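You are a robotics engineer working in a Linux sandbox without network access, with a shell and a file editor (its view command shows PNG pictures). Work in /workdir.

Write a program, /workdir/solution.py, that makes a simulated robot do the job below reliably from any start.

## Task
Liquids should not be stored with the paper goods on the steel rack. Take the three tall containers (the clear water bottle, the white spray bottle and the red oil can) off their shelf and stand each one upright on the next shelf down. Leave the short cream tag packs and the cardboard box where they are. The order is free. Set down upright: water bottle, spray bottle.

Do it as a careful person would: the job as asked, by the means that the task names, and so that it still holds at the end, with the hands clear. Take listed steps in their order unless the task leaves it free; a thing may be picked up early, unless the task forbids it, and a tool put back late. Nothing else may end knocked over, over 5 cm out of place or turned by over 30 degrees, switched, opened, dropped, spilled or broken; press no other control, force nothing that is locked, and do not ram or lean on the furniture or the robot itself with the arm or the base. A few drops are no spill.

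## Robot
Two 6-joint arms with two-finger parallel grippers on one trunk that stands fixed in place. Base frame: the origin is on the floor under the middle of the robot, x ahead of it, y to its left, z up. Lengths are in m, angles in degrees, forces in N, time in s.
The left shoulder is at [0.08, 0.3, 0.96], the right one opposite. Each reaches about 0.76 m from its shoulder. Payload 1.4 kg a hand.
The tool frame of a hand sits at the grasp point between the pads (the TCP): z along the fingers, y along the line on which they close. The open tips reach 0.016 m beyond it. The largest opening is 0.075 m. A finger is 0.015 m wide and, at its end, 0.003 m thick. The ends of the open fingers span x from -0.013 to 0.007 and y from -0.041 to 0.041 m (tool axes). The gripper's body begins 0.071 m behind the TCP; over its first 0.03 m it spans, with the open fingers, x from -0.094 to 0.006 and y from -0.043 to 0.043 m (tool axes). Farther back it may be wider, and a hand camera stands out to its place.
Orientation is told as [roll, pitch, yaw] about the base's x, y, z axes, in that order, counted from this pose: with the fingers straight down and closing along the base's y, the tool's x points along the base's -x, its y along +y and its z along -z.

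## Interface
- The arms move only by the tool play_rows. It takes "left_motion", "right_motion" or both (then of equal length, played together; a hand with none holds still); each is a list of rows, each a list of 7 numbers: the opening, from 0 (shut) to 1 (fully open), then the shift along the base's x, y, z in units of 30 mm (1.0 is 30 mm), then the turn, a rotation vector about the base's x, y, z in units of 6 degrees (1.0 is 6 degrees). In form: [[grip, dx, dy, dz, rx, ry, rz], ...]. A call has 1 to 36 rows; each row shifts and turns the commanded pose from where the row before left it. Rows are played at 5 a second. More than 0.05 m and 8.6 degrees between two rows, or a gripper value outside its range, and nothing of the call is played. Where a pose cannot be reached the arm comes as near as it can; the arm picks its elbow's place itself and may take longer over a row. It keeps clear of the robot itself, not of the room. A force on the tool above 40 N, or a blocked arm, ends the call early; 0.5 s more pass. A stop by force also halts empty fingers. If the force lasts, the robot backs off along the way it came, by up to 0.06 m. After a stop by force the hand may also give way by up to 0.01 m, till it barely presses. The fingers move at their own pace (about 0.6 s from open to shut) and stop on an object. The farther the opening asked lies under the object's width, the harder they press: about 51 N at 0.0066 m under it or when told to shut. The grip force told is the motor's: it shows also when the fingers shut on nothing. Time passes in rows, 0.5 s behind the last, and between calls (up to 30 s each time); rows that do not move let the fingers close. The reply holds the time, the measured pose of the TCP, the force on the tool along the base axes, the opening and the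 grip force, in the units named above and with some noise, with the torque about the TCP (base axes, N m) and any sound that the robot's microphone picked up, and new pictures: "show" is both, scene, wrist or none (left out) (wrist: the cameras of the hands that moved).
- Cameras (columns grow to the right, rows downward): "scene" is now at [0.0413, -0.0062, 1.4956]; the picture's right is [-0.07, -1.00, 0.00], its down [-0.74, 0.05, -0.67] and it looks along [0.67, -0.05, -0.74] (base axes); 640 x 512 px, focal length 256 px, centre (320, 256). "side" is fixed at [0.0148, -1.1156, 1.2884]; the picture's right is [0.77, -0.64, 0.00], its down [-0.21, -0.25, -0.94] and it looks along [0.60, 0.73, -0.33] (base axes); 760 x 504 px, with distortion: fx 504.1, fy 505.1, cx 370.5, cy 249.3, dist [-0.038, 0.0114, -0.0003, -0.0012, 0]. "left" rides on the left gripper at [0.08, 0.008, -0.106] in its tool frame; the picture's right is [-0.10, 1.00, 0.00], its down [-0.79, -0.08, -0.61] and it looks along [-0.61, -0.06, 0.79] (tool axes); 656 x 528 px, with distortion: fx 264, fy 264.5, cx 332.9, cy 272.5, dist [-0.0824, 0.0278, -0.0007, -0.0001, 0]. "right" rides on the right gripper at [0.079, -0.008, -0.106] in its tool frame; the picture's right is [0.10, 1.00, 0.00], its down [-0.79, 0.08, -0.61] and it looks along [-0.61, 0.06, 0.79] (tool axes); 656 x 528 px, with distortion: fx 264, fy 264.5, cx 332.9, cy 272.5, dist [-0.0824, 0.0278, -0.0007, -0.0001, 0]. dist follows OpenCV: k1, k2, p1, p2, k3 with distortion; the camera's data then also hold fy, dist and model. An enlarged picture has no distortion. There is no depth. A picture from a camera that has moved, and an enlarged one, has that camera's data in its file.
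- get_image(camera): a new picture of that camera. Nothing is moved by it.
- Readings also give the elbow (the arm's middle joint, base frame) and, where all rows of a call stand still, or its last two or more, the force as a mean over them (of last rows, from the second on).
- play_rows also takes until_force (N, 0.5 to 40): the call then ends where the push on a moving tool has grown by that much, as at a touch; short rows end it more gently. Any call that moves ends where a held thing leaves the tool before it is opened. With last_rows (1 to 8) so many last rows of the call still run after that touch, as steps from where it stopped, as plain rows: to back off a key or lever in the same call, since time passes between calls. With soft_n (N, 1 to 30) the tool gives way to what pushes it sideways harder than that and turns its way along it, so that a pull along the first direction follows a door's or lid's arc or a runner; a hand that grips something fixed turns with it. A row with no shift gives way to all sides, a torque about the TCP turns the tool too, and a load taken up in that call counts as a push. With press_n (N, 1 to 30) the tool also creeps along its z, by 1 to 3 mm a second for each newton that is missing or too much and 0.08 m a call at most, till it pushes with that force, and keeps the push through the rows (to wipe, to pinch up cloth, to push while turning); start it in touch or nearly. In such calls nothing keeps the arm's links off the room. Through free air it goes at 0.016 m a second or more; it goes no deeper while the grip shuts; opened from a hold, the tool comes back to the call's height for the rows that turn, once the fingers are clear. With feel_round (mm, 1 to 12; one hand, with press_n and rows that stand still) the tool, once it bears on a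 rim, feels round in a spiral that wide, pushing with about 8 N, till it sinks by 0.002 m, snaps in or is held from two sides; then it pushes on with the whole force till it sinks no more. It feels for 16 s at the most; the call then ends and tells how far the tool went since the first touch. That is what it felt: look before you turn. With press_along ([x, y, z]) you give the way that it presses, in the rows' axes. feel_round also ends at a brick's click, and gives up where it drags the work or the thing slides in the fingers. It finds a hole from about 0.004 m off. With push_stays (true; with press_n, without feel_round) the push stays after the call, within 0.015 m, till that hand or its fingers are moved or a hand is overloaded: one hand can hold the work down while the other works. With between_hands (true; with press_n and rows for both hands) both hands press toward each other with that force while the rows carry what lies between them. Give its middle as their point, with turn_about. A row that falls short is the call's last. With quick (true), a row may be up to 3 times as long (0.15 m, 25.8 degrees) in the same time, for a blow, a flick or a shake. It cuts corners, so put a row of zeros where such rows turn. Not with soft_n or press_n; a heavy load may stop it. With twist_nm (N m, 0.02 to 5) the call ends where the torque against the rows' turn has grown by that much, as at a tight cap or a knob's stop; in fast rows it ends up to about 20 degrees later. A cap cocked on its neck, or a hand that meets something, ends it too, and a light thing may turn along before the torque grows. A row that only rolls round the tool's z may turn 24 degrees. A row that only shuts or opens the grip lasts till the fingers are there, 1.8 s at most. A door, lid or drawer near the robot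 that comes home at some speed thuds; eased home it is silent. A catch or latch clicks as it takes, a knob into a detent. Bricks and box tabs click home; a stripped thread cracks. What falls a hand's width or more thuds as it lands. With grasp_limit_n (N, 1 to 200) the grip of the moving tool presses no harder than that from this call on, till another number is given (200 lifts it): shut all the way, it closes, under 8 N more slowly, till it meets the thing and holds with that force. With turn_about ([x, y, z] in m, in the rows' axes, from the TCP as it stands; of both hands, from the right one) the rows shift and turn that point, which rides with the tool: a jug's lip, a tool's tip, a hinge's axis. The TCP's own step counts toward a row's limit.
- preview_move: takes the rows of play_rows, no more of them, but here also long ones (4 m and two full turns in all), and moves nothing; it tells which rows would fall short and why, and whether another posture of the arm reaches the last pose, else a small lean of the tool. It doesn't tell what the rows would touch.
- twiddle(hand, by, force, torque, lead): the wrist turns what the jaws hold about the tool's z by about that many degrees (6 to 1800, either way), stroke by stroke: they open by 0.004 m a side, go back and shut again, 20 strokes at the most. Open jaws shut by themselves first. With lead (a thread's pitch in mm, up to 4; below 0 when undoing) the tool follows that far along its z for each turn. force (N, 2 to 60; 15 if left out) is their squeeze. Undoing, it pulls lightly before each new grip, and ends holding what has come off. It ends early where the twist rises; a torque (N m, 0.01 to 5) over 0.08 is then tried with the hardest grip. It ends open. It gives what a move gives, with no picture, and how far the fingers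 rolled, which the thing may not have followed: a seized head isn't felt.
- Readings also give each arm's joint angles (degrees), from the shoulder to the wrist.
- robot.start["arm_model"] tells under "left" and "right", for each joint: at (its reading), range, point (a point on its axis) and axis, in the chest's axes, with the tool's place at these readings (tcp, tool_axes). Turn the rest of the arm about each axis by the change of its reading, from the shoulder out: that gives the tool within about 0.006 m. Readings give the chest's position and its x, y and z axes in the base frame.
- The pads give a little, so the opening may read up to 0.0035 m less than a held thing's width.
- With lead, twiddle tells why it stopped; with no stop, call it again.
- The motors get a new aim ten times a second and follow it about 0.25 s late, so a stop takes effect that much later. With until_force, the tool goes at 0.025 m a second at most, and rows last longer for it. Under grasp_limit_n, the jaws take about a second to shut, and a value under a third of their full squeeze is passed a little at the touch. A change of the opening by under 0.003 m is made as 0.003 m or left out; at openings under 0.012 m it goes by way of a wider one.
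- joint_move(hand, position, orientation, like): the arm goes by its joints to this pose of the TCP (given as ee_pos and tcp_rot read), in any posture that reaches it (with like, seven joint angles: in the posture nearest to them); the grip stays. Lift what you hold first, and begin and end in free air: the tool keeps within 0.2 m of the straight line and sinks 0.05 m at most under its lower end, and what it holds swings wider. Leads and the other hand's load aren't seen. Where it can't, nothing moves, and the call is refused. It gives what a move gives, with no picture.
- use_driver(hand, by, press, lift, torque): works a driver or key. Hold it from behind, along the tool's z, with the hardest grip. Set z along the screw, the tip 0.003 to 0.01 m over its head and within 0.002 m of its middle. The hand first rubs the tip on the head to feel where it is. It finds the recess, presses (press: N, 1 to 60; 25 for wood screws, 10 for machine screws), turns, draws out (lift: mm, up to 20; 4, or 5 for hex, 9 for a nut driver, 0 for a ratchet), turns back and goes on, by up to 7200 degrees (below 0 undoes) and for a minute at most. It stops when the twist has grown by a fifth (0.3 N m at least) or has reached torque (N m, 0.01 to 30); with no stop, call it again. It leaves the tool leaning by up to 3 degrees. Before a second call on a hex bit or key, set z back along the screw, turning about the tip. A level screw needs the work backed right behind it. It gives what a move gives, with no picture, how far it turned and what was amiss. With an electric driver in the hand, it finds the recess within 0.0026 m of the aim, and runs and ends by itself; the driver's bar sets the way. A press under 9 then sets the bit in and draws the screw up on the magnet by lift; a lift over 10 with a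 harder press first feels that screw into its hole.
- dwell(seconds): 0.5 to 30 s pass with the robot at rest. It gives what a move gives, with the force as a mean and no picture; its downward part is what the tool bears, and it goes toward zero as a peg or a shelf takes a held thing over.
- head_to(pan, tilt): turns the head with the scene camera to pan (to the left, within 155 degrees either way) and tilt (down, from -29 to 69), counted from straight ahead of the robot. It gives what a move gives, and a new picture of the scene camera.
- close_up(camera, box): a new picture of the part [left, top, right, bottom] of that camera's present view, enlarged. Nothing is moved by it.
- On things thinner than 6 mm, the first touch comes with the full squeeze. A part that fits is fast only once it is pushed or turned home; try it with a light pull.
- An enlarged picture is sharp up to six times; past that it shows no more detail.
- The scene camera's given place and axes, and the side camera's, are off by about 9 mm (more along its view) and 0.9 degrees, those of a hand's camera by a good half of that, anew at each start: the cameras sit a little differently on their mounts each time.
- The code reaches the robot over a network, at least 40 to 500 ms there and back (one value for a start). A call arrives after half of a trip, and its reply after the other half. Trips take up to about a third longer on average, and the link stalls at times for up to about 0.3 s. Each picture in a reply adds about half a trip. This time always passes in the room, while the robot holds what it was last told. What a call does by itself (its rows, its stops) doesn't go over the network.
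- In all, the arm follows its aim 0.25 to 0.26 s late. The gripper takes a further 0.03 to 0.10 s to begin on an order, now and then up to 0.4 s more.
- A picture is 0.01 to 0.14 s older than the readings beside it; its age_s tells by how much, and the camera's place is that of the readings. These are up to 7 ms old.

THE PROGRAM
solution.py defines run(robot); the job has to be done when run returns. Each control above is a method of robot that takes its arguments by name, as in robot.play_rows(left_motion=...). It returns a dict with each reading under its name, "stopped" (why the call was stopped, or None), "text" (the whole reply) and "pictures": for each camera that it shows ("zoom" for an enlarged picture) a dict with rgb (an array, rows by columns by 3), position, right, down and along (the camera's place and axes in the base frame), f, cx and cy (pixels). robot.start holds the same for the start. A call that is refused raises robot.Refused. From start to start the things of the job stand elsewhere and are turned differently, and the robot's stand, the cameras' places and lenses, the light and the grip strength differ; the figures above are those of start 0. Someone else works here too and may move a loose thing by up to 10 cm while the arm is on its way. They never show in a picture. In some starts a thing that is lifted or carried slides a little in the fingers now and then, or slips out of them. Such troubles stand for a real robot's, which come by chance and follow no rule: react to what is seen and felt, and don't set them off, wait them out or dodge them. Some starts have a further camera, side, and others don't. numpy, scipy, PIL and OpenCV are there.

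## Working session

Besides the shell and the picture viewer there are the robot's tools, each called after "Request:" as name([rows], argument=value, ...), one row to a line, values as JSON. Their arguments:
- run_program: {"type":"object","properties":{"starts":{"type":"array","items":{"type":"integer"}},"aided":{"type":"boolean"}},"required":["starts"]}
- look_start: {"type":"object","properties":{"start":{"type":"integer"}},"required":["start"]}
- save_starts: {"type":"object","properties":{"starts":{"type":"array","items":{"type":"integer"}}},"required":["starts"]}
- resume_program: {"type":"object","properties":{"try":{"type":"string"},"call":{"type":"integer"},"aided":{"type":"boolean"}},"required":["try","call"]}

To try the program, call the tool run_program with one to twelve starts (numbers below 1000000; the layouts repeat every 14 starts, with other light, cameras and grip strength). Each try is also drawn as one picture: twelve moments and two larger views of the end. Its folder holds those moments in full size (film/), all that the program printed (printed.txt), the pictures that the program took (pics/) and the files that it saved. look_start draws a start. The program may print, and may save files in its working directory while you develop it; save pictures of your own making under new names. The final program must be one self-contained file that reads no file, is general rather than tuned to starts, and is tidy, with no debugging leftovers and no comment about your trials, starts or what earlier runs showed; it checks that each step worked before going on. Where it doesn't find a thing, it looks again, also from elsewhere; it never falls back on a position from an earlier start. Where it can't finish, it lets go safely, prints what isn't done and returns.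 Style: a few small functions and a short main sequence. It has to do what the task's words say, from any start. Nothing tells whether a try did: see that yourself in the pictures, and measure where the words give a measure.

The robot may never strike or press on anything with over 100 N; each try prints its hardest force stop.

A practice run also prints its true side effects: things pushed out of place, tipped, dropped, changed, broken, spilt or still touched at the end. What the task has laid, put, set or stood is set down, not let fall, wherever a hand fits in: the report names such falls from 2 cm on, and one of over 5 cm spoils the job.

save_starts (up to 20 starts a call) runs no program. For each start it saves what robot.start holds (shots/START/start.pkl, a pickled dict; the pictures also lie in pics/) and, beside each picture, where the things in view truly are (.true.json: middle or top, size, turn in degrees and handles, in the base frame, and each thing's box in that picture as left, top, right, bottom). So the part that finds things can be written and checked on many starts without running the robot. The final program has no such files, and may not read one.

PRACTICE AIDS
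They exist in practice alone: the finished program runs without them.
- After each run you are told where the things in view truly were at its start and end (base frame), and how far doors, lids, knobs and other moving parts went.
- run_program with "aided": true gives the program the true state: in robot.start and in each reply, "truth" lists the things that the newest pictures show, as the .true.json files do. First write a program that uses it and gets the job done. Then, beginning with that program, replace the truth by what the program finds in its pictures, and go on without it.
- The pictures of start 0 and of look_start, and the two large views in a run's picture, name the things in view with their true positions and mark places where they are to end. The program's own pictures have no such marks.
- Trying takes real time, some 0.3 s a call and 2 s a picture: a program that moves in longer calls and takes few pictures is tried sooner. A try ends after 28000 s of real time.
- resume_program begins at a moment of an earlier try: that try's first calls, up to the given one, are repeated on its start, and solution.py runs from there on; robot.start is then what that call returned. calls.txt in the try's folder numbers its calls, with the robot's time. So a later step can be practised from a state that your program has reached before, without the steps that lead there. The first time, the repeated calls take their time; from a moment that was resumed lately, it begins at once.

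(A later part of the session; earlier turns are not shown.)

View /workdir/v/a.png

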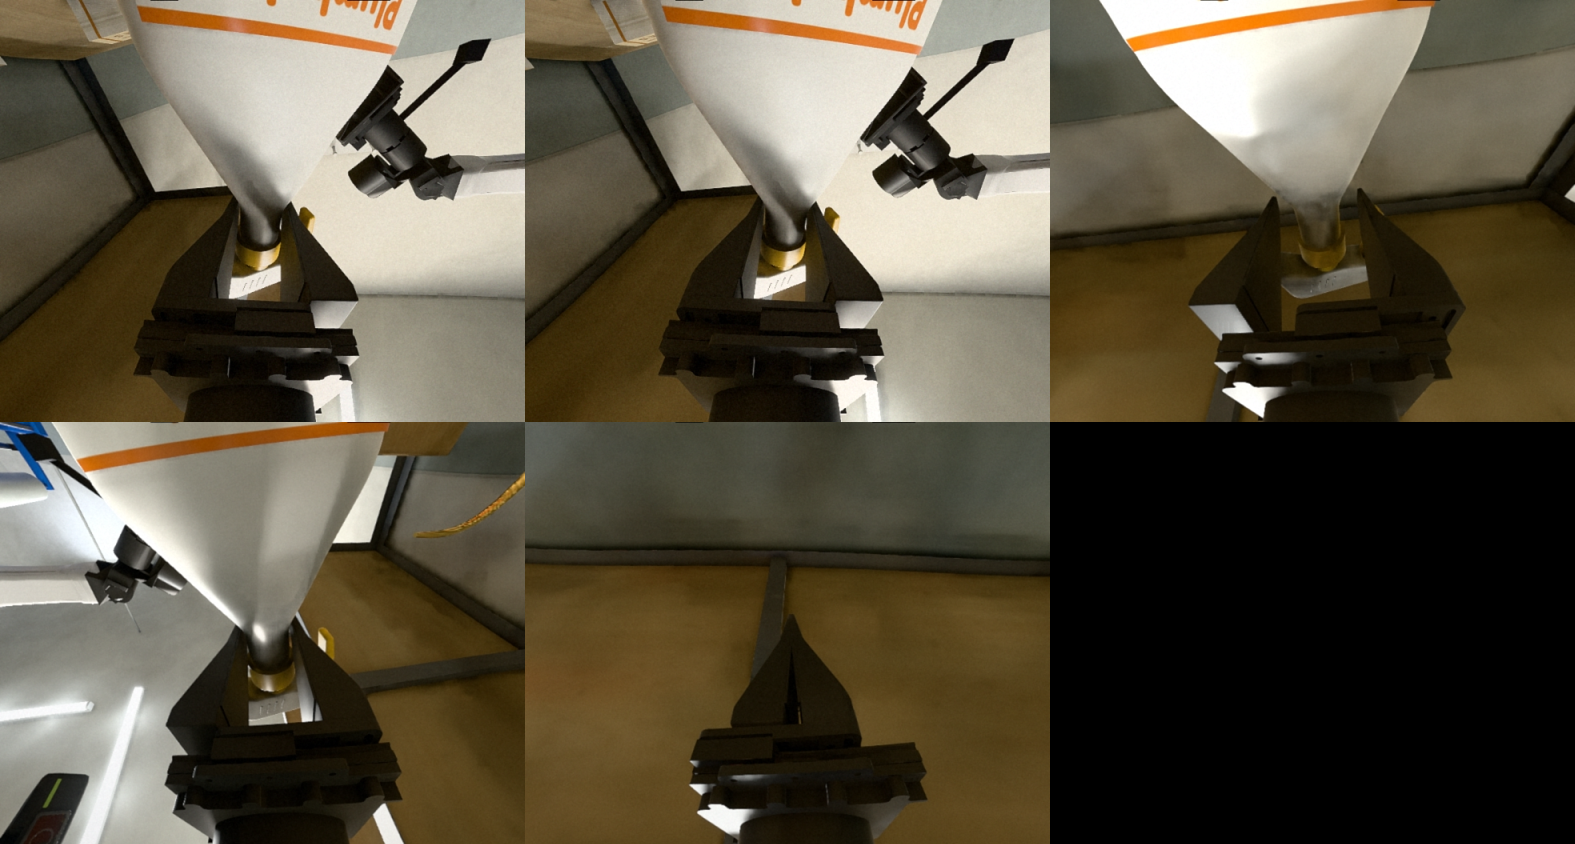

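View /workdir/runs/020_start3/film.png

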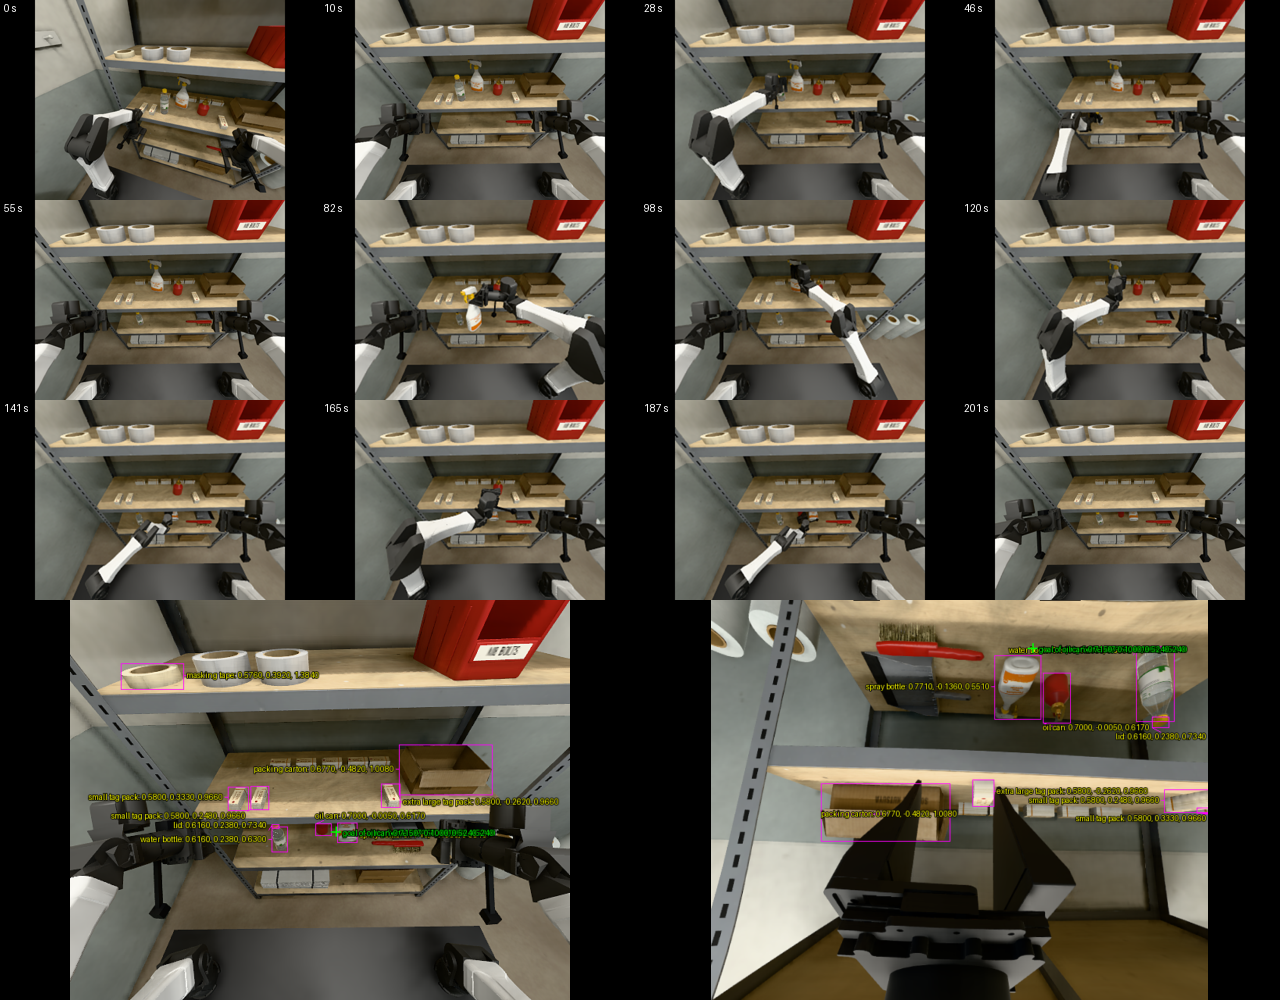

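```bash
cd /workdir && ls && wc -l src/*.py && cat src/a_geom.py src/b_plan.py
```

```text
__pycache__
bench.pkl
bench.py
data.py
final.py
ik.py
kin0.py
lib.py
mk.sh
mont.py
o1.txt
o2.txt
ov.py
pics
rect.py
rect2.py
runs
shots
solution.py
src
start0
t1.py
t2.py
t3.py
t4.py
t5.py
t6.py
t7.py
t8.py
v
v1.py
v2.py
v3.py
v4.py
vf.py
vz.py
w1.py
w2.py
w2b.py
w3.py
w4.py
w5.py
w6.py
w7.py
w8.py
w9.py
  243 src/a_geom.py
   74 src/aided.py
  245 src/b_plan.py
   46 src/base0.py
   96 src/c_find.py
  155 src/c_look.py
  128 src/d_hand.py
   25 src/e1.py
   18 src/e2.py
   18 src/e3.py
   36 src/e4.py
   20 src/e4h.py
    7 src/e5.py
   58 src/e6.py
  153 src/e_job.py
   70 src/spy.py
   14 src/truth.py
 1406 total
"""Move the water bottle, the spray bottle and the oil can one shelf down, upright.

The head camera finds the rack and the containers by fitting their shapes to colour edges. A planner picks
the hand, the grasp and a clear way; the hand camera guides the fingers and watches what they hold.

Lengths are in metres and angles in degrees; the shapes are written in millimetres. A hand pose is
(x, y, z, yaw, pitch, roll): with all angles zero the fingers point ahead and the camera hangs below them.
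"""
from dataclasses import dataclass, field, replace
from itertools import product

import cv2
import numpy as np
from scipy import ndimage
from scipy.optimize import least_squares
from scipy.spatial import ConvexHull
from scipy.spatial.transform import Rotation

UPPER, LOWER, ROOF = 0.948, 0.524, 1.372        # tops of the rack's shelves
BEAM, RACK_WIDTH, RACK_DEPTH = 0.042, 1.13, 0.45
FULL_OPEN = 0.075
SIDE = {"left": 1, "right": -1}
UP = np.array([0.0, 0.0, 1.0])
LEVEL = np.array([[0.0, 0, 1], [0, 1, 0], [-1, 0, 0]])


# ---------------------------------------------------------------- geometry

def turn(axes, angles):
    return Rotation.from_euler(axes, angles, degrees=True).as_matrix()


def wrapped(angle):
    return (angle + 180) % 360 - 180


def heading(yaw):
    return np.array([np.cos(np.radians(yaw)), np.sin(np.radians(yaw)), 0.0])


def tool_axes(pose):
    return turn("ZYX", pose[..., 3:]) @ LEVEL


def tool_pose(position, axes):
    return np.r_[position, Rotation.from_matrix(axes @ LEVEL.T).as_euler("ZYX", degrees=True)]


def shifted(pose, shift):
    return pose + np.concatenate([shift, np.zeros_like(shift)], -1)


def backed(pose, distance):
    """The pose drawn back along the fingers."""
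    return shifted(pose, -distance * tool_axes(pose)[..., 2])


def span(step):
    """The size of a step between hand poses; a degree counts as 4 mm."""
    return np.maximum(np.linalg.norm(step[..., :3], axis=-1), 0.004 * np.linalg.norm(step[..., 3:], axis=-1))


def resample(corners, gap):
    legs = [np.linspace(a, b, int(span(b - a) / gap) + 2)[1:] for a, b in zip(corners, corners[1:])]
    return np.vstack([corners[0], *legs])


# ---------------------------------------------------------------- shapes: lists of (colour, corners of a convex piece)

def lathe(colour, *rings, squareness=2.0):
    """Slabs between rings (z, radius) or (z, half length, half width)."""
    angle = np.linspace(0, 2 * np.pi, 32, endpoint=False)
    unit = np.c_[np.cos(angle), np.sin(angle)]
    unit /= np.linalg.norm(unit, squareness, axis=1, keepdims=True)
    loops = [np.c_[unit * (ring[1], ring[-1]), np.full(32, ring[0])] / 1000 for ring in rings]
    return [(colour, np.vstack(pair)) for pair in zip(loops, loops[1:])]


def strip(colour, *knots):
    """A bent bar in the x-z plane through knots (x, z, half thickness, half width)."""
    knots = np.array(knots, float)
    along = np.gradient(knots[:, :2], axis=0)
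    across = along[:, ::-1] * (-1, 1) / np.linalg.norm(along, axis=1, keepdims=True)
    section = ((1, 0.45), (0.45, 1), (-0.45, 1), (-1, 0.45), (-1, -0.45), (-0.45, -1), (0.45, -1), (1, -0.45))
    loops = [np.array([(x + a * t * n[0], b * w, z + a * t * n[1]) for a, b in section]) / 1000
             for (x, z, t, w), n in zip(knots, across)]
    return [(colour, np.vstack(pair)) for pair in zip(loops, loops[1:])]


def slab(colour, half_width, *outline):
    """A convex outline in the x-z plane with a thickness."""
    return [(colour, np.array([(x, y, z) for x, z in outline for y in (-half_width, half_width)]) / 1000)]


def skin(pieces, gap):
    """Points about `gap` apart on the faces of the pieces."""
    points = []
    for _, corners in pieces:
        for face in corners[ConvexHull(corners).simplices]:
            n = int(2 * np.ptp(face, axis=0).max() / gap) + 1
            i, j = np.triu_indices(n + 1)
            points.append(np.c_[i, j - i, n - j] @ face / n)
    points = np.vstack(points)
    points = points[np.argsort(-np.linalg.norm(points - points.mean(0), axis=1))]
    return points[np.unique(np.round(points / gap), axis=0, return_index=True)[1]]


def fingers(opening):
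    """Both fingers in the tool's axes, through sections (z, far edge, inner face, outer face)."""
    sections = [np.array([(x, y, z) for x in (7, far) for y in faces]) / 1000 + (0, opening / 2, 0) for z, far, *faces in (
        (16, -4, 0.5, 1.2), (8, -6, -0.8, 3.3), (-6, -16, -1, 5.4), (-21, -30, -0.2, 10.5), (-37, -47, 1.7, 17.8),
        (-53, -63, 0, 24), (-66, -74, 0, 24))]
    return [("black", np.vstack(pair) * (1, side, 1)) for side in (1, -1) for pair in zip(sections, sections[1:])]


PALM = slab("black", 45, (7, -62), (-52, -62), (-94, -54), (-94, -94), (7, -94))
PALM_IN_VIEW = slab("black", 90, (7, -62), (7, -140), (-20, -140), (-20, -73))
RACK = [piece for top in (100, 1000 * LOWER, 1000 * UPPER, 1000 * ROOF)
        for piece in slab("wood", 564, (0, top), (450, top)) + slab("steel", 565, (0, top), (0, top - 41))]
RACK += [("steel", np.array([(0, side * y, z) for y in (0.565, 0.603) for z in (0, 1.5)])) for side in (1, -1)]


class Field:
    """The distance to the nearest of some points and boxes, kept on a grid."""

    def __init__(self, low, high, cell, points, boxes=()):
        self.low, self.cell = np.array(low), cell
        self.size = ((high - self.low) / cell).astype(int) + 1
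        free = np.ones(self.size, bool)
        for corners in boxes:
            free[tuple(slice(a, b + 1) for a, b in self.cells(np.array(corners)).T)] = False
        free[tuple(self.cells(points).T)] = False
        self.distance = (cell * ndimage.distance_transform_edt(free)).astype(np.float32)

    def cells(self, points):
        return np.clip(((points - self.low) / self.cell + 0.5).astype(int), 0, self.size - 1)

    def __call__(self, points):
        cells = self.cells(points)
        return self.distance[cells[..., 0], cells[..., 1], cells[..., 2]]


@dataclass(frozen=True)
class Grip:
    """A way to hold a container at which the tall fingers and the palm miss its other parts."""
    point: tuple        # (x, z) of the grasp point on the container
    widths: tuple       # least and greatest opening that means it is held there
    facing: float       # heading of the fingers against the container's x axis ...
    leeway: float       # ... and how far it may differ
    pitches: tuple
    cost: float = 0.0
    opening: float = FULL_OPEN
    rolls: tuple = (0,)

    @property
    def place(self):
        return np.array([self.point[0], 0, self.point[1]])


class Shape:
    """Something that is only looked at."""

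    def __init__(self, pieces):
        self.pieces, self.balance = pieces, np.zeros(3)


class Kind:
    """A container: its weight (N) and the height of its balance point, its shape, and how it can be held.

    `lane` is the y near which it is best put, to leave room for the others.
    """

    def __init__(self, name, weight, balance, lane, pieces, grips):
        self.name, self.weight, self.balance, self.lane = name, weight, balance * UP, lane
        self.pieces, self.grips = pieces, grips
        self.points, dense = skin(pieces, 0.025), skin(pieces, 0.004)
        self.field = Field(dense.min(0) - 0.11, dense.max(0) + 0.11, 0.005, dense)


WATER = Kind("water bottle", 4.5, 0.085, 0.22,
             lathe("clear", (0, 30), (4, 31), (57, 31)) + lathe("green", (57, 32), (61, 32))
             + lathe("white", (61, 32), (105, 32)) + lathe("green", (105, 32), (107, 32))
             + lathe("clear", (107, 31), (133, 32), (186, 13), (195, 13)) + lathe("yellow", (195, 16), (213, 16)),
             [Grip((0, 0.102), (0.055, 0.069), 0, 180, (18, 14)), Grip((0, 0.116), (0.055, 0.069), 0, 180, (18, 12, 7), 0.5)])
SPRAY = Kind("spray bottle", 7.0, 0.085, 0.02,
             lathe("white", (0, 47, 24), (7, 52, 29), (102, 52, 29), (115, 48, 27), (150, 30, 19), (182, 14.5), (186, 13.5),
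                   (210, 13.5), squareness=2.2)
             + lathe("yellow", (210, 16.5), (228, 16.5)) + lathe("yellow", (228, 11), (241, 11))
             + slab("white", 12, (-46, 251), (-46, 270), (22, 270), (31, 260), (36, 241), (-14, 241))
             + slab("white", 12, (16, 241), (36, 241), (39, 232), (34, 226))
             + slab("yellow", 8, (-58, 251), (-58, 267), (-46, 267), (-46, 251))
             + strip("yellow", (-37, 247, 4.5, 6.5), (-44, 220, 4, 6.5), (-42, 202, 3, 6.5)),
             [Grip((0, 0.188), (0.021, 0.04), 180, 93, (-6, -10, -15), opening=0.054),
              Grip((-0.004, 0.188), (0.021, 0.04), 0, 3, (-6, -10), 0.3, opening=0.054),
              Grip((-0.004, 0.186), (0.021, 0.04), 0, 10, (-10, -15), 2.0, opening=0.064),
              Grip((-0.01, 0.082), (0.05, 0.066), 0, 10, (14, 12, 17), 1.0),
              Grip((0.01, 0.085), (0.05, 0.066), 180, 10, (14, 12, 17), 1.0)])
OIL = Kind("oil can", 3.0, 0.045, -0.18,
           lathe("red", (0, 39), (66, 39), (71, 37.5), (96, 17)) + lathe("brass", (96, 19), (109, 19), (112, 8), (128, 8))
           + strip("brass", (0, 128, 4.5, 4.5), (-10, 148, 4.3, 4.3), (-25, 165, 4, 4), (-50, 178, 3.5, 3.5),
                   (-80, 183, 3, 3), (-118, 182, 2.2, 2.2))
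           + strip("steel", (9, 125, 1, 6), (30, 129, 1, 7), (45, 126, 1, 7), (61, 117, 1, 7))
           + strip("red", (20, 104, 1.3, 8), (52, 100, 1.3, 8), (62, 93, 1.3, 8), (64, 85, 1.3, 8), (64, 35, 1.3, 8),
                   (60, 25, 1.3, 8), (39, 13, 1.3, 8)),
           [Grip((0.003, 0.105), (0.031, 0.046), 180, 12, (28, 24, 20)),
            Grip((-0.078, 0.183), (0.002, 0.016), 0, 50, (2,), 0.3, opening=0.044, rolls=(90, -90))])
KINDS = (WATER, SPRAY, OIL)


@dataclass(frozen=True, eq=False)
class Thing:
    """A container at a place: `foot` is the middle of its base, `axes` its turn."""
    kind: Shape
    foot: np.ndarray
    axes: np.ndarray = field(default_factory=lambda: np.eye(3))

    def at(self, points):
        return points @ self.axes.T + self.foot

    def distance(self, points):
        return self.kind.field((points - self.foot) @ self.axes)

    def moved(self, shift, axes=np.eye(3)):
        return Thing(self.kind, axes @ self.foot + shift, axes @ self.axes)

    def turned(self, yaw):
        """The thing standing upright on its spot with that yaw."""
        return Thing(self.kind, self.foot, turn("z", yaw))

    def seen_from(self, position, axes):
        return self.moved(-position @ axes, axes.T)

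    @property
    def lean(self):
        return np.degrees(np.arccos(np.clip(self.axes[2, 2], -1, 1)))

    @property
    def yaw(self):
        return np.degrees(np.arctan2(self.axes[1, 0], self.axes[0, 0]))

    @property
    def centre(self):
        return self.at(self.kind.balance)

# ---------------------------------------------------------------- the arm and the room it has

class Arm:
    """The arm's posture for each of some hand poses."""

    def __init__(self, side, poses):
        self.side, self.position, self.axes = side, poses[:, :3], tool_axes(poses)
        root = np.array([0.06, 0.3 * SIDE[side], 0.96])
        self.wrist = self.position - self.axes @ (0.044, 0, 0.1663)
        swing = np.arctan2(self.wrist[:, 1] - root[1], self.wrist[:, 0] - root[0])
        out = np.c_[np.cos(swing), np.sin(swing), 0 * swing]
        ahead, sink = np.sum(self.axes[:, :, 2] * out, 1), -self.axes[:, 2, 2]
        dip = np.arctan2(sink, ahead)
        self.link = out * np.cos(dip)[:, None] - UP * np.sin(dip)[:, None]
        self.top = out * np.sin(dip)[:, None] + UP * np.cos(dip)[:, None]
        self.shoulder, self.hinge = root + 0.02 * out, self.wrist - 0.074 * self.link
        self.across, self.straightness = np.c_[-out[:, 1], out[:, 0], 0 * swing], np.hypot(ahead, sink)
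        far, high = np.sum((self.hinge - self.shoulder) * out, 1), (self.hinge - self.shoulder)[:, 2]
        reach = np.hypot(far, high)
        lift = np.arctan2(far, high) - np.arccos(np.clip((0.264**2 + reach**2 - 0.2522**2) / (0.528 * reach), -1, 1))
        self.elbow = self.shoulder + 0.264 * (out * np.sin(lift)[:, None] + UP * np.cos(lift)[:, None])
        forearm = np.arctan2(far - 0.264 * np.sin(lift), high - 0.264 * np.cos(lift)) % (2 * np.pi) + 0.240
        self.hinge_angle = np.degrees(dip - forearm) + 90
        self.margins = [103 - np.abs(np.degrees(lift) - 15), 175 - np.degrees(forearm - lift), (0.513 - reach) * 500,
                        88 - np.degrees(np.arccos(np.clip(self.straightness, 0, 1))),
                        118 - np.degrees(np.arccos(np.clip(-np.sum(self.axes[:, :, 0] * self.top, 1), -1, 1)))]

    def balls(self):
        """Centres and radii of balls that enclose the forearm, the wrist and the hand camera."""
        balls = [(self.elbow + share * (self.hinge - self.elbow) + 0.02 * (1 - share) * UP, 0.055 - 0.015 * share)
                 for share in np.linspace(0, 1, 6)]
        balls += [(self.wrist - 0.037 * self.link, 0.036), (self.wrist, 0.032)]
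        balls += [(self.wrist + rise * self.top + ahead * self.link, 0.03) for rise in (0.04, 0.062) for ahead in (0.012, -0.02)]
        balls += [(self.position + self.axes @ centre, radius) for *centre, radius in (
            (-0.044, 0, -0.11, 0.032), (-0.044, 0, -0.14, 0.03), (0.0, 0, -0.12, 0.009), (0.025, 0, -0.12, 0.009),
            (0.05, 0, -0.12, 0.009), (0.086, 0.008 * SIDE[self.side], -0.115, 0.019))]
        return np.stack([centre for centre, _ in balls], 1), np.array([radius for _, radius in balls])

    def leads(self, load):
        """Point, axis and angle by which each soft joint has to be led to bear the load, from the hand inward."""
        joints = ((self.wrist, self.axes[:, :, 2], 10), (self.wrist, self.top, 10), (self.hinge, self.across, 10),
                  (self.elbow, self.across, 80), (self.shoulder, self.across, 80))     # stiffness in N m a radian
        for point, axis, stiffness in joints:
            lever = self.position + self.axes @ load.centre - point
            yield point, axis, load.kind.weight * (lever[:, 1] * axis[:, 0] - lever[:, 0] * axis[:, 1]) / stiffness

    def spare(self, load=None):
        """The degrees left to the nearest joint limit."""
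        lead = np.degrees(list(self.leads(load))[2][2]) if load else 0
        return np.min([*self.margins, 88 - np.abs(self.hinge_angle + lead)], axis=0)

    def droop(self, load):
        """The angle by which the loaded fingers point below their aim."""
        return np.degrees(np.abs(sum(angle for _, _, angle in list(self.leads(load))[2:]))) * self.straightness

    def aims(self, load=None, share=1.0):
        """The positions and turns to command, so that the hand rests at the poses with that share of the load."""
        position, turns = self.position, Rotation.from_matrix(self.axes)
        for point, axis, angle in self.leads(load) if load else ():
            bend = Rotation.from_rotvec(axis * (share * angle)[:, None])
            position, turns = point + bend.apply(position - point), bend * turns
        return position, turns


HAND_POINTS = skin(fingers(FULL_OPEN) + PALM, 0.025)


def rest_pose(side):
    return np.array([0.30, 0.32 * SIDE[side], 1.03, 0, 45, 0])


def surroundings(front, middle, clutter):
    """The distance field of the rack, the robot's stand and the things that stay."""
    right, left = middle - RACK_WIDTH / 2, middle + RACK_WIDTH / 2
    boxes = [((front, right, top - BEAM), (front + RACK_DEPTH, left, top)) for top in (LOWER, UPPER, ROOF)]
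    boxes += [((front - 0.005, y, 0), (front + 0.04, y + 0.045, 2)) for y in (right - 0.035, left - 0.01)]
    boxes += [((-0.1, -0.45, 0.79), (0.18, 0.45, 0.865)), ((-0.1, -0.1, 0), (0.1, 0.1, 0.8))]
    return Field((0.0, -0.62, 0.44), (0.92, 0.62, 1.43), 0.007, clutter, boxes)


@dataclass(frozen=True)
class Room:
    """What one arm has to keep clear of, the other arm at rest included."""
    side: str
    front: float
    fixed: Field
    things: tuple

    def gap(self, points):
        other_arm = np.abs(points - (0.13, -0.32 * SIDE[self.side], 1.13)) - (0.2, 0.07, 0.22)
        return np.min([self.fixed(points), other_arm.max(-1), *(thing.distance(points) for thing in self.things)], axis=0)

    def clearance(self, poses, load=None):
        """For each pose, the least gap of arm, hand and load (a thing in the tool's axes); joint limits count too."""
        arm = Arm(self.side, poses)
        centres, radii = arm.balls()
        riders = np.vstack([HAND_POINTS, load.at(load.kind.points)]) if load else HAND_POINTS
        points = np.concatenate([centres, riders @ arm.axes.transpose(0, 2, 1) + poses[:, None, :3]], 1)
        gaps = self.gap(points) - np.r_[radii, np.zeros(len(riders))]
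        return np.minimum(gaps.min(1), 0.008 + 0.004 * arm.spare(load))

    def without(self, kind):
        return replace(self, things=tuple(thing for thing in self.things if thing.kind is not kind))


def crowding(clearance, wanted=0.04):
    return np.maximum(0, 1 - clearance / wanted) ** 2


def route(room, start, goal, guesses, load=None, tries=400):
    """A short, roomy way from start to goal, improved from the best of some guessed lists of corners.

    With a load, the second corner is a halt, where the hand must droop too little to count as blocked.
    Returns the way's cost, its least clearance and its corners.
    """
    def cost(corners):
        poses = resample(np.array([start, *corners, goal]), 0.02)
        clearance = room.clearance(poses, load)[1:]
        price = span(np.diff(poses, axis=0)) @ (1 + 30 * crowding(clearance)) + 3 * crowding(clearance.min(), 0.025)
        if load:
            droop = Arm(room.side, np.array(corners[1:2])).droop(load)[0]
            price += np.sum(((poses[:, 4] - start[4]) / 40) ** 2) / 3 + max(0, droop - MOST_DROOP)
        return price

    costs = [cost(corners) for corners in guesses]
    least, best = min(costs), np.array(guesses[int(np.argmin(costs))], float)
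    chance = np.random.default_rng(0)
    for _ in range(tries):
        step = chance.normal(size=6) * (0.025, 0.04, 0.025, 10, 4, 0) * (chance.random(6) < 0.5) * chance.choice((0.4, 1.5))
        first = chance.integers(len(best))
        trial = best.copy()
        trial[first:first + chance.integers(1, 3)] += step
        if (price := cost(trial)) < least:
            least, best = price, trial
    corners = np.array([start, *best, goal])
    return least, room.clearance(resample(corners, 0.008), load).min(), corners


# ---------------------------------------------------------------- plans

STAND_OFF, LIFT, HOVER, LEAST_GAP, MOST_DROOP = 0.11, 0.028, 0.04, 0.008, 7.5


@dataclass(frozen=True)
class Plan:
    cost: float
    side: str
    thing: Thing
    grip: Grip
    grasp: np.ndarray
    carry: np.ndarray = None

    @property
    def load(self):
        return self.thing.seen_from(self.grasp[:3], tool_axes(self.grasp))


def lifted(grasp):
    return shifted(grasp, LIFT * UP - 0.3 * LIFT * heading(grasp[3]))


def withdrawn(pose):
    """The pose after leaving a container; fingers that pointed upward are lowered on the way, to spare the wrist."""
    return backed(np.maximum(pose, (-np.inf,) * 4 + (5, -np.inf)), STAND_OFF)


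def cheapest(options, count):
    return sorted(options, key=lambda option: option.cost)[:count]


def grasps(room, thing, failed):
    """The grasps that this arm can come in to and lift from; the ways of holding that have failed cost more."""
    others = room.without(thing.kind)
    for grip in thing.kind.grips:
        offsets = np.linspace(-grip.leeway, grip.leeway, 2 * int(grip.leeway / 6) + 3)
        for offset, pitch, roll in product(offsets, grip.pitches, grip.rolls):
            yaw = wrapped(thing.yaw + grip.facing + offset)
            if abs(yaw) > 85:
                continue
            grasp = np.r_[thing.at(grip.place), yaw, pitch, roll]
            clearance = others.clearance(resample([backed(grasp, STAND_OFF), grasp, lifted(grasp)], 0.02))
            if clearance.min() > LEAST_GAP:
                askew = 0 if grip.leeway == 180 else (offset / grip.leeway) ** 2
                cost = 6 * crowding(clearance.min()) + 0.3 * askew + 0.02 * abs(pitch - grip.pitches[0]) + grip.cost
                cost += 0.2 * (yaw / 60) ** 2 + 1.5 * failed.count((room.side, grip))
                yield Plan(cost, room.side, thing, grip, grasp)


def spots(room, plan):
    """Hand poses above free places on the lower shelf, with their costs, the best first."""
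    load, reach = plan.load, np.linalg.norm((plan.thing.foot - plan.grasp[:3])[:2])
    height = plan.grasp[2] - plan.thing.foot[2] + LOWER
    poses = np.array([np.r_[(room.front + x, y, height) - reach * heading(yaw), yaw, plan.grasp[4:]] for x, y, yaw in
                      product((0.10, 0.13, 0.16, 0.19, 0.22), np.arange(-0.36, 0.37, 0.03), range(-60, 61, 15))])
    feet, above = poses[:, :3] + tool_axes(poses) @ load.foot, shifted(poses, UP * HOVER)
    clearance = np.min([room.clearance(poses), room.clearance(withdrawn(poses)), room.clearance(above, load)], axis=0)
    costs = 6 * crowding(clearance) + (feet[:, 0] - room.front - 0.13) ** 2 * 100 + (feet[:, 1] - load.kind.lane) ** 2 * 30
    for thing in room.things:
        if thing.foot[2] < UPPER - BEAM:
            costs += 6 * crowding(np.linalg.norm(feet - thing.foot, axis=1), 0.2)
    return [(costs[i], above[i]) for i in np.argsort(costs) if clearance[i] > LEAST_GAP]


def with_carry(room, plan, tries=500):
    """The plan with a way to the lower shelf, or None."""
    start, sign = lifted(plan.grasp), SIDE[room.side]

    def way(spot_cost, goal, tries):
        guesses = [[shifted(start, 0.01 * UP - 0.06 * heading(start[3])),
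                    (room.front - 0.1, sign * high_y, start[2] + 0.02, -sign * 80, *start[4:]),
                    (room.front - 0.1, sign * low_y, goal[2] + 0.04, -sign * yaw, goal[4] + tilt, goal[5]),
                    shifted(goal, 0.01 * UP - 0.06 * heading(goal[3]))]
                   for high_y, low_y, yaw, tilt in product((0.1, -0.04), (0.1, -0.04, -0.2), (45, 70), (0, 10))]
        cost, gap, corners = route(room, start, goal, guesses, plan.load, tries)
        return gap, replace(plan, cost=plan.cost + spot_cost + cost, carry=corners)

    free = spots(room, plan)
    if not free:
        return None
    spot = min(free[:30:3], key=lambda spot: way(*spot, 0)[1].cost)
    gap, plan = way(*spot, tries)
    return plan if gap > LEAST_GAP else None


def best_plan(rooms, wanted, failed):
    """The easiest move among the wanted things, or None."""
    options = [plan for thing in wanted for room in rooms.values() for plan in cheapest(grasps(room, thing, failed), 1)]
    plans = []
    for option in cheapest(options, 6):
        if plan := with_carry(rooms[option.side].without(option.thing.kind), option):
            plans.append(plan)
        if len(plans) == 2:
            break
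    return cheapest(plans, 1)[0] if plans else None


def free_way(room, start, goal):
    """Corners of a way for the empty hand, or None."""
    sign = SIDE[room.side]
    guesses = [np.linspace(start, goal, 5)[1:4]]
    guesses += [[(x, y * sign, start[2], yaw * sign, max(start[4], 20), 0), (x, y * sign, (start[2] + goal[2]) / 2, yaw * sign, 45, 0),
                 (x, y * sign, goal[2], yaw * sign, max(goal[4], 20), 0)] for x, y, yaw in product((0.36, 0.42), (0.2, 0.05), (-20, -50))]
    _, gap, corners = route(room, start, goal, guesses, tries=300)
    return corners if gap > 0.5 * min(LEAST_GAP, room.clearance(corners[[0, -1]]).min()) else None
```

```bash
cd /workdir && cat src/c_look.py src/c_find.py
```

```text
# ---------------------------------------------------------------- pictures

AS_TOLD = np.zeros(3), np.eye(3)
FAINT_EDGE = 0.03


class View:
    """A picture, kept as log colours and their gradients, and its camera; `mount` corrects it in its own axes."""

    def __init__(self, picture, mount=AS_TOLD):
        axes = np.array([picture[name] for name in ("right", "down", "along")]).T
        self.position, self.axes = picture["position"] + axes @ mount[0], axes @ mount[1]
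        self.focal = np.array([picture["f"], picture.get("fy", picture["f"])])
        self.centre = np.array([picture["cx"], picture["cy"]]) - 0.5
        lens = np.vstack([np.c_[np.diag(self.focal), self.centre], UP])
        self.rgb = cv2.undistort(np.asarray(picture["rgb"], np.uint8), lens, np.array(picture.get("dist", np.zeros(5))))
        red, green, blue = np.log(cv2.GaussianBlur(self.rgb.astype(np.float32), (0, 0), 0.8) + 12).transpose(2, 0, 1)
        self.colour = np.dstack([(red + green + blue) / 3, red - green, green - blue])
        dy, dx = np.gradient(self.colour, axis=(0, 1))
        self.tensor = np.dstack([np.sum(dx * dx - dy * dy, 2), np.sum(2 * dx * dy, 2), np.sum(dx * dx + dy * dy, 2)])
        self.edges = {0: self.tensor[..., :2] / (self.tensor[..., 2:] + FAINT_EDGE**2)}

    def project(self, points):
        """Pixels and depths."""
        local = (points - self.position) @ self.axes
        depth = np.maximum(local[..., 2], 0.01)
        return self.centre + self.focal * local[..., :2] / depth[..., None], depth

    def mount(self, seen, known):
        """The correction that makes a thing which was seen at one pose appear at its known pose."""
        position, axes = known.at((self.position - seen.foot) @ seen.axes), known.axes @ seen.axes.T @ self.axes
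        return (position - self.position) @ self.axes, self.axes.T @ axes

    def edginess(self, pixels, normals, blur=0):
        """From -1 to 1: how plainly an edge with that normal runs through each pixel."""
        if blur not in self.edges:
            self.edges[blur] = cv2.GaussianBlur(self.edges[0], (0, 0), blur)
        return np.sum(sample(self.edges[blur], pixels) * doubled(normals), -1)


def doubled(normals):
    return np.stack([normals[..., 0] ** 2 - normals[..., 1] ** 2, 2 * normals[..., 0] * normals[..., 1]], -1)


def sample(image, pixels):
    return cv2.remap(image, np.atleast_3d(pixels).astype(np.float32), None, cv2.INTER_LINEAR)


def silhouettes(view, thing):
    """For each piece: its colour, depth, outline corners in space and in pixels, and the outward normals of its sides."""
    for colour, corners in thing.kind.pieces:
        points = thing.at(corners)
        pixels, depths = view.project(points)
        ring = cv2.convexHull(pixels.astype(np.float32), returnPoints=False)[:, 0]
        sides = np.roll(pixels[ring], -1, 0) - pixels[ring]
        yield colour, depths.mean(), points[ring], pixels[ring], sides[:, ::-1] * (1, -1) / (np.hypot(*sides.T)[:, None] + 1e-9)


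def within(pixels, corners, normals, margin=0.0):
    return np.all(pixels @ normals.T < np.sum(corners * normals, 1) + margin, axis=1)


def outline(view, thing, others=(), step=3.0):
    """Points on the visible colour borders of a thing: in space, in pixels, and their normals."""
    shapes = list(silhouettes(view, thing))
    points, normals, owners = [], [], []
    for owner, (_, _, corners, pixels, sides) in enumerate(shapes):
        marks = np.r_[0, np.cumsum(np.hypot(*(np.roll(pixels, -1, 0) - pixels).T))]
        at = np.interp(np.arange(0.5, marks[-1], max(step, marks[-1] / 600)), marks, np.arange(len(marks)))
        side = at.astype(int)
        points.append(corners[side] + (at - side)[:, None] * (np.roll(corners, -1, 0) - corners)[side])
        normals.append(sides[side])
        owners += [owner] * len(side)
    points, normals, owners = np.vstack(points), np.vstack(normals), np.array(owners)
    pixels, depths = view.project(points)
    colours = np.array([shape[0] for shape in shapes])[owners]
    seen = np.all((pixels > 4) & (pixels < np.array(view.rgb.shape[1::-1]) - 5), axis=1)
    for index, (colour, depth, _, corners, sides) in enumerate(shapes):
        seen &= ~(within(pixels + 0.7 * normals, corners, sides) & ((colours == colour) | (depths > depth)) & (owners != index))
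    for other in others:
        for colour, depth, _, corners, sides in silhouettes(view, other):
            seen &= ~(within(pixels, corners, sides, 3) & ((depths > depth) | (colour == "black")))
    return points[seen], pixels[seen], normals[seen]


def changed(thing, change, pivot):
    """The thing shifted along and turned about its own axes, round a pivot."""
    axes = thing.axes @ Rotation.from_rotvec(change[3:], degrees=True).as_matrix() @ thing.axes.T
    return thing.moved(pivot - axes @ pivot + thing.axes @ change[:3], axes)


def motions(view, thing, points, pivot):
    """How far each point's pixel goes for each of the six changes of the thing."""
    pixels = view.project(points)[0]
    nudges = [0.001 * axis for axis in thing.axes.T] + [np.cross(np.radians(0.001) * axis, points - pivot) for axis in thing.axes.T]
    return np.stack([(view.project(points + 0.01 * nudge)[0] - pixels) / 1e-5 for nudge in nudges], -1)


def best(fits):
    return max(fits, key=lambda found: found[1])


def likeliest(view, guess, spread, others, pivot, count):
    """Changes of the guess, in units of their spread, that bring its outline near edges: found by chance, then improved."""
    points, _, normals = outline(view, guess, others)
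    points, normals = (part[::len(part) // 120 + 1] for part in (points - pivot, normals))
    chance = np.random.default_rng(0)

    def scores(changes, blur):
        real = (changes * spread).reshape(-1, 2, 3) @ guess.axes.T
        turns = Rotation.from_rotvec(-real[:, 1], degrees=True).as_matrix()
        found = view.edginess(view.project(points @ turns + pivot + real[:, :1])[0], normals, blur).mean(1)
        return found.reshape(changes.shape[:-1]) * (1 - 0.01 * np.sum(changes**2, -1))

    changes = chance.normal(size=(800 * count, 6))
    changes = changes[np.argsort(-scores(changes, 3.0))[:4 * count]]
    for scatter, blur in ((0.3, 3.0), (0.15, 2.0), (0.08, 1.5)):
        trials = changes[:, None] + scatter * chance.normal(size=(len(changes), 60, 6)) * chance.random((60, 6))
        found = scores(trials, blur)
        changes = trials[np.arange(len(trials)), found.argmax(1)][np.argsort(-found.max(1))]
    return changes[:count]


def refine(view, guess, spread, others, pivot, change):
    """Draw the changed guess onto the edges near its outline. Returns its pose and its score from 0 to 1."""
    for reach in (8, 5, 5, 3, 2, 0):
        thing = changed(guess, change * spread, pivot)
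        points, pixels, normals = outline(view, thing, others)
        if len(points) < 20:
            return guess, 0.0
        if not reach:
            return thing, view.edginess(pixels[None], normals).mean()
        offsets = np.arange(-1.5 * reach, 1.5 * reach + 0.1, 0.5)
        tensor = sample(view.tensor, pixels[:, None] + offsets[:, None] * normals[:, None])
        across = np.sum(tensor[..., :2] * doubled(normals)[:, None], -1)
        ridges = (across >= ndimage.maximum_filter1d(across, 5, axis=1)) * np.maximum(across, 0) / (tensor[..., 2] + FAINT_EDGE**2)
        effect = np.einsum("ni,nij->nj", normals, motions(view, thing, points, pivot) * spread)
        step = np.zeros(6)
        for width in np.geomspace(reach, reach / 2.5, 4):
            pull = ridges**2 * np.exp(-0.5 * ((offsets - (effect @ step)[:, None]) / width) ** 2)
            pull /= (pull.sum(1, keepdims=True) + 0.15) * 4 * width**2
            step = np.linalg.solve(effect.T * pull.sum(1) @ effect + np.eye(6), effect.T @ (pull @ offsets) - change)
        change = change + step


def fit(view, guess, spread, others=(), pivot=None, count=5):
    """The pose near the guess whose outline lies best on the picture's edges, and its score from 0 to 1.

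    `spread` is how far the three shifts and the three turns round the pivot may be off.
    """
    if len(outline(view, guess, others)[0]) < 20:
        return guess, 0.0
    case = view, guess, np.array(spread), others, guess.centre if pivot is None else pivot
    return best(refine(*case, change) for change in likeliest(*case, count))


# ---------------------------------------------------------------- finding things

def peaks(places, scores, apart, count):
    """The best-scoring places that lie some way apart."""
    scores = scores.copy()
    for _ in range(count):
        place = places[np.argmax(scores)]
        scores[np.linalg.norm(places - place, axis=1) < apart] = -np.inf
        yield place


def find_rack(view):
    """The rack, whose foot lies under the middle of its front, as the camera sees it; and the fit's score."""
    rack = Thing(Shape(RACK), np.array([0.5, 0, 0]))
    points, _, normals = outline(view, rack, step=8)
    shifts = np.array(list(product(np.arange(-0.12, 0.12, 0.008), np.arange(-0.36, 0.36, 0.01), [0])))
    scores = view.edginess(view.project(points + shifts[:, None])[0], normals, 3.0).mean(1)
    return best(fit(view, rack.moved(shift), (0.03, 0.03, 0.01, 0.9, 0.9, 0.9), pivot=view.position)
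                for shift in peaks(shifts, scores, 0.06, 2))


def ramp(values, zero, one):
    return np.clip((values - zero) / (one - zero), 0, 1)


def colour_match(view, kind, feet):
    """From 0 to 1: how well the colours along the container's axis show where it would stand on each foot."""
    light, reddish, yellowish = view.colour.transpose(2, 0, 1)
    tints = {"yellow": ramp(yellowish, 0.6, 1.0) * ramp(reddish, 0.6, 0.4), "red": ramp(reddish, 0.6, 1.0),
             "white": ramp(yellowish, 0.3, 0.15) * ramp(light, 4.3, 4.9)}
    matches = []
    for tint, image in tints.items():
        marks = [corners.mean(0) for colour, corners in kind.pieces if colour == tint and abs(corners[:, 0].mean()) < 0.001]
        if marks:
            image = cv2.GaussianBlur(image, (0, 0), view.focal[0] / 200)
            matches.append(sample(image, view.project(feet[:, None] + marks)[0]).mean(1))
    return np.mean(matches, axis=0)


def settle(view, guess, others, step):
    """The upright pose near the guess that fits best, whatever its yaw, which is tried in steps."""
    def fitted(thing):
        return fit(view, thing, (0.015, 0.015, 1e-4, 0.01, 0.01, step), others, count=1)

    def likeness(thing):
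        _, pixels, normals = outline(view, thing, others)
        return view.edginess(pixels[None], normals, 1.5).sum() / (len(pixels) + 1) if len(pixels) else 0

    if guess.kind is WATER:
        return fitted(guess)
    found = best(fitted(guess.turned(yaw)) for yaw in range(0, 360, 8 * step))
    turns = sorted((found[0].turned(yaw) for yaw in range(0, 360, step)), key=likeness)
    return best([found, *map(fitted, turns[-3:])])


def search(view, kind, rack, level, others):
    """The likeliest upright pose of a container on a shelf, and its score from shape and colour."""
    feet = rack.at(np.array(list(product(np.arange(0.01, 0.42, 0.006), np.arange(-0.54, 0.54, 0.006), [level]))))
    fits = [settle(view, Thing(kind, foot), others, 15) for foot in peaks(feet, colour_match(view, kind, feet), 0.05, 3)]
    return best((thing, score * (0.6 + 0.4 * colour_match(view, kind, thing.foot[None])[0])) for thing, score in fits)


def from_above(view, rack, height, things):
    """A level plane in the rack in 5 mm cells: their places, their colours less the wood's, and which of them are in view."""
    cells = rack.at(np.dstack(np.broadcast_arrays(*np.ogrid[0.015:0.36:0.005, -0.54:0.54:0.005], height)))
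    hidden = np.zeros(view.rgb.shape[:2], np.uint8)
    for thing in (rack, *things):
        for _, _, corners, ring, _ in silhouettes(view, thing):
            if corners[:, 2].max() > height + 0.003:
                cv2.fillConvexPoly(hidden, ring.round().astype(np.int32), 1)
    pixels = view.project(cells)[0]
    seen, colour = sample(cv2.dilate(hidden, np.ones((5, 5))), pixels) == 0, sample(view.colour, pixels)
    wood = np.array([np.median(row[shown] if shown.any() else row, axis=0) for row, shown in zip(colour, seen)])
    return cells, ndimage.gaussian_filter1d(colour - wood[:, None], 1.2, axis=0), seen


def blobs(mask, least):
    labels, count = ndimage.label(ndimage.binary_closing(mask, np.ones((3, 4))), np.ones((3, 3)))
    return [labels == label for label in range(1, count + 1) if np.sum(labels == label) > least]


def clutter(view, rack, level, things):
    """Points that fill whatever else is on a shelf: low things with pale tops, and long, dark ones, taken to be tall."""
    cells, colour, seen = from_above(view, rack, level + 0.036, things)
    pale = colour @ (1, -1, -1)
    tops = [cells[blob] for blob in blobs(seen & (np.minimum(pale, ndimage.white_tophat(pale, (1, 23))) > 0.2), 45)]
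    cells, colour, seen = from_above(view, rack, level, things)
    edges = (np.linalg.norm(np.gradient(colour, axis=1), axis=2) > 0.08) | (np.linalg.norm(colour[..., 1:], axis=2) > 0.5)
    tops += [cells[ndimage.binary_dilation(blob, iterations=8)] + 0.125 * UP        # flaps overhang a box's base
             for blob in blobs(seen & edges, 250) if colour[blob][:, 0].mean() < -0.2]
    points = np.vstack([np.zeros((0, 3))] + [top - drop * UP for top in tops for drop in np.arange(0, top[0, 2] - level, 0.007)])
    for thing in things:
        points = points[thing.distance(points) > 0.02]
    return points
```

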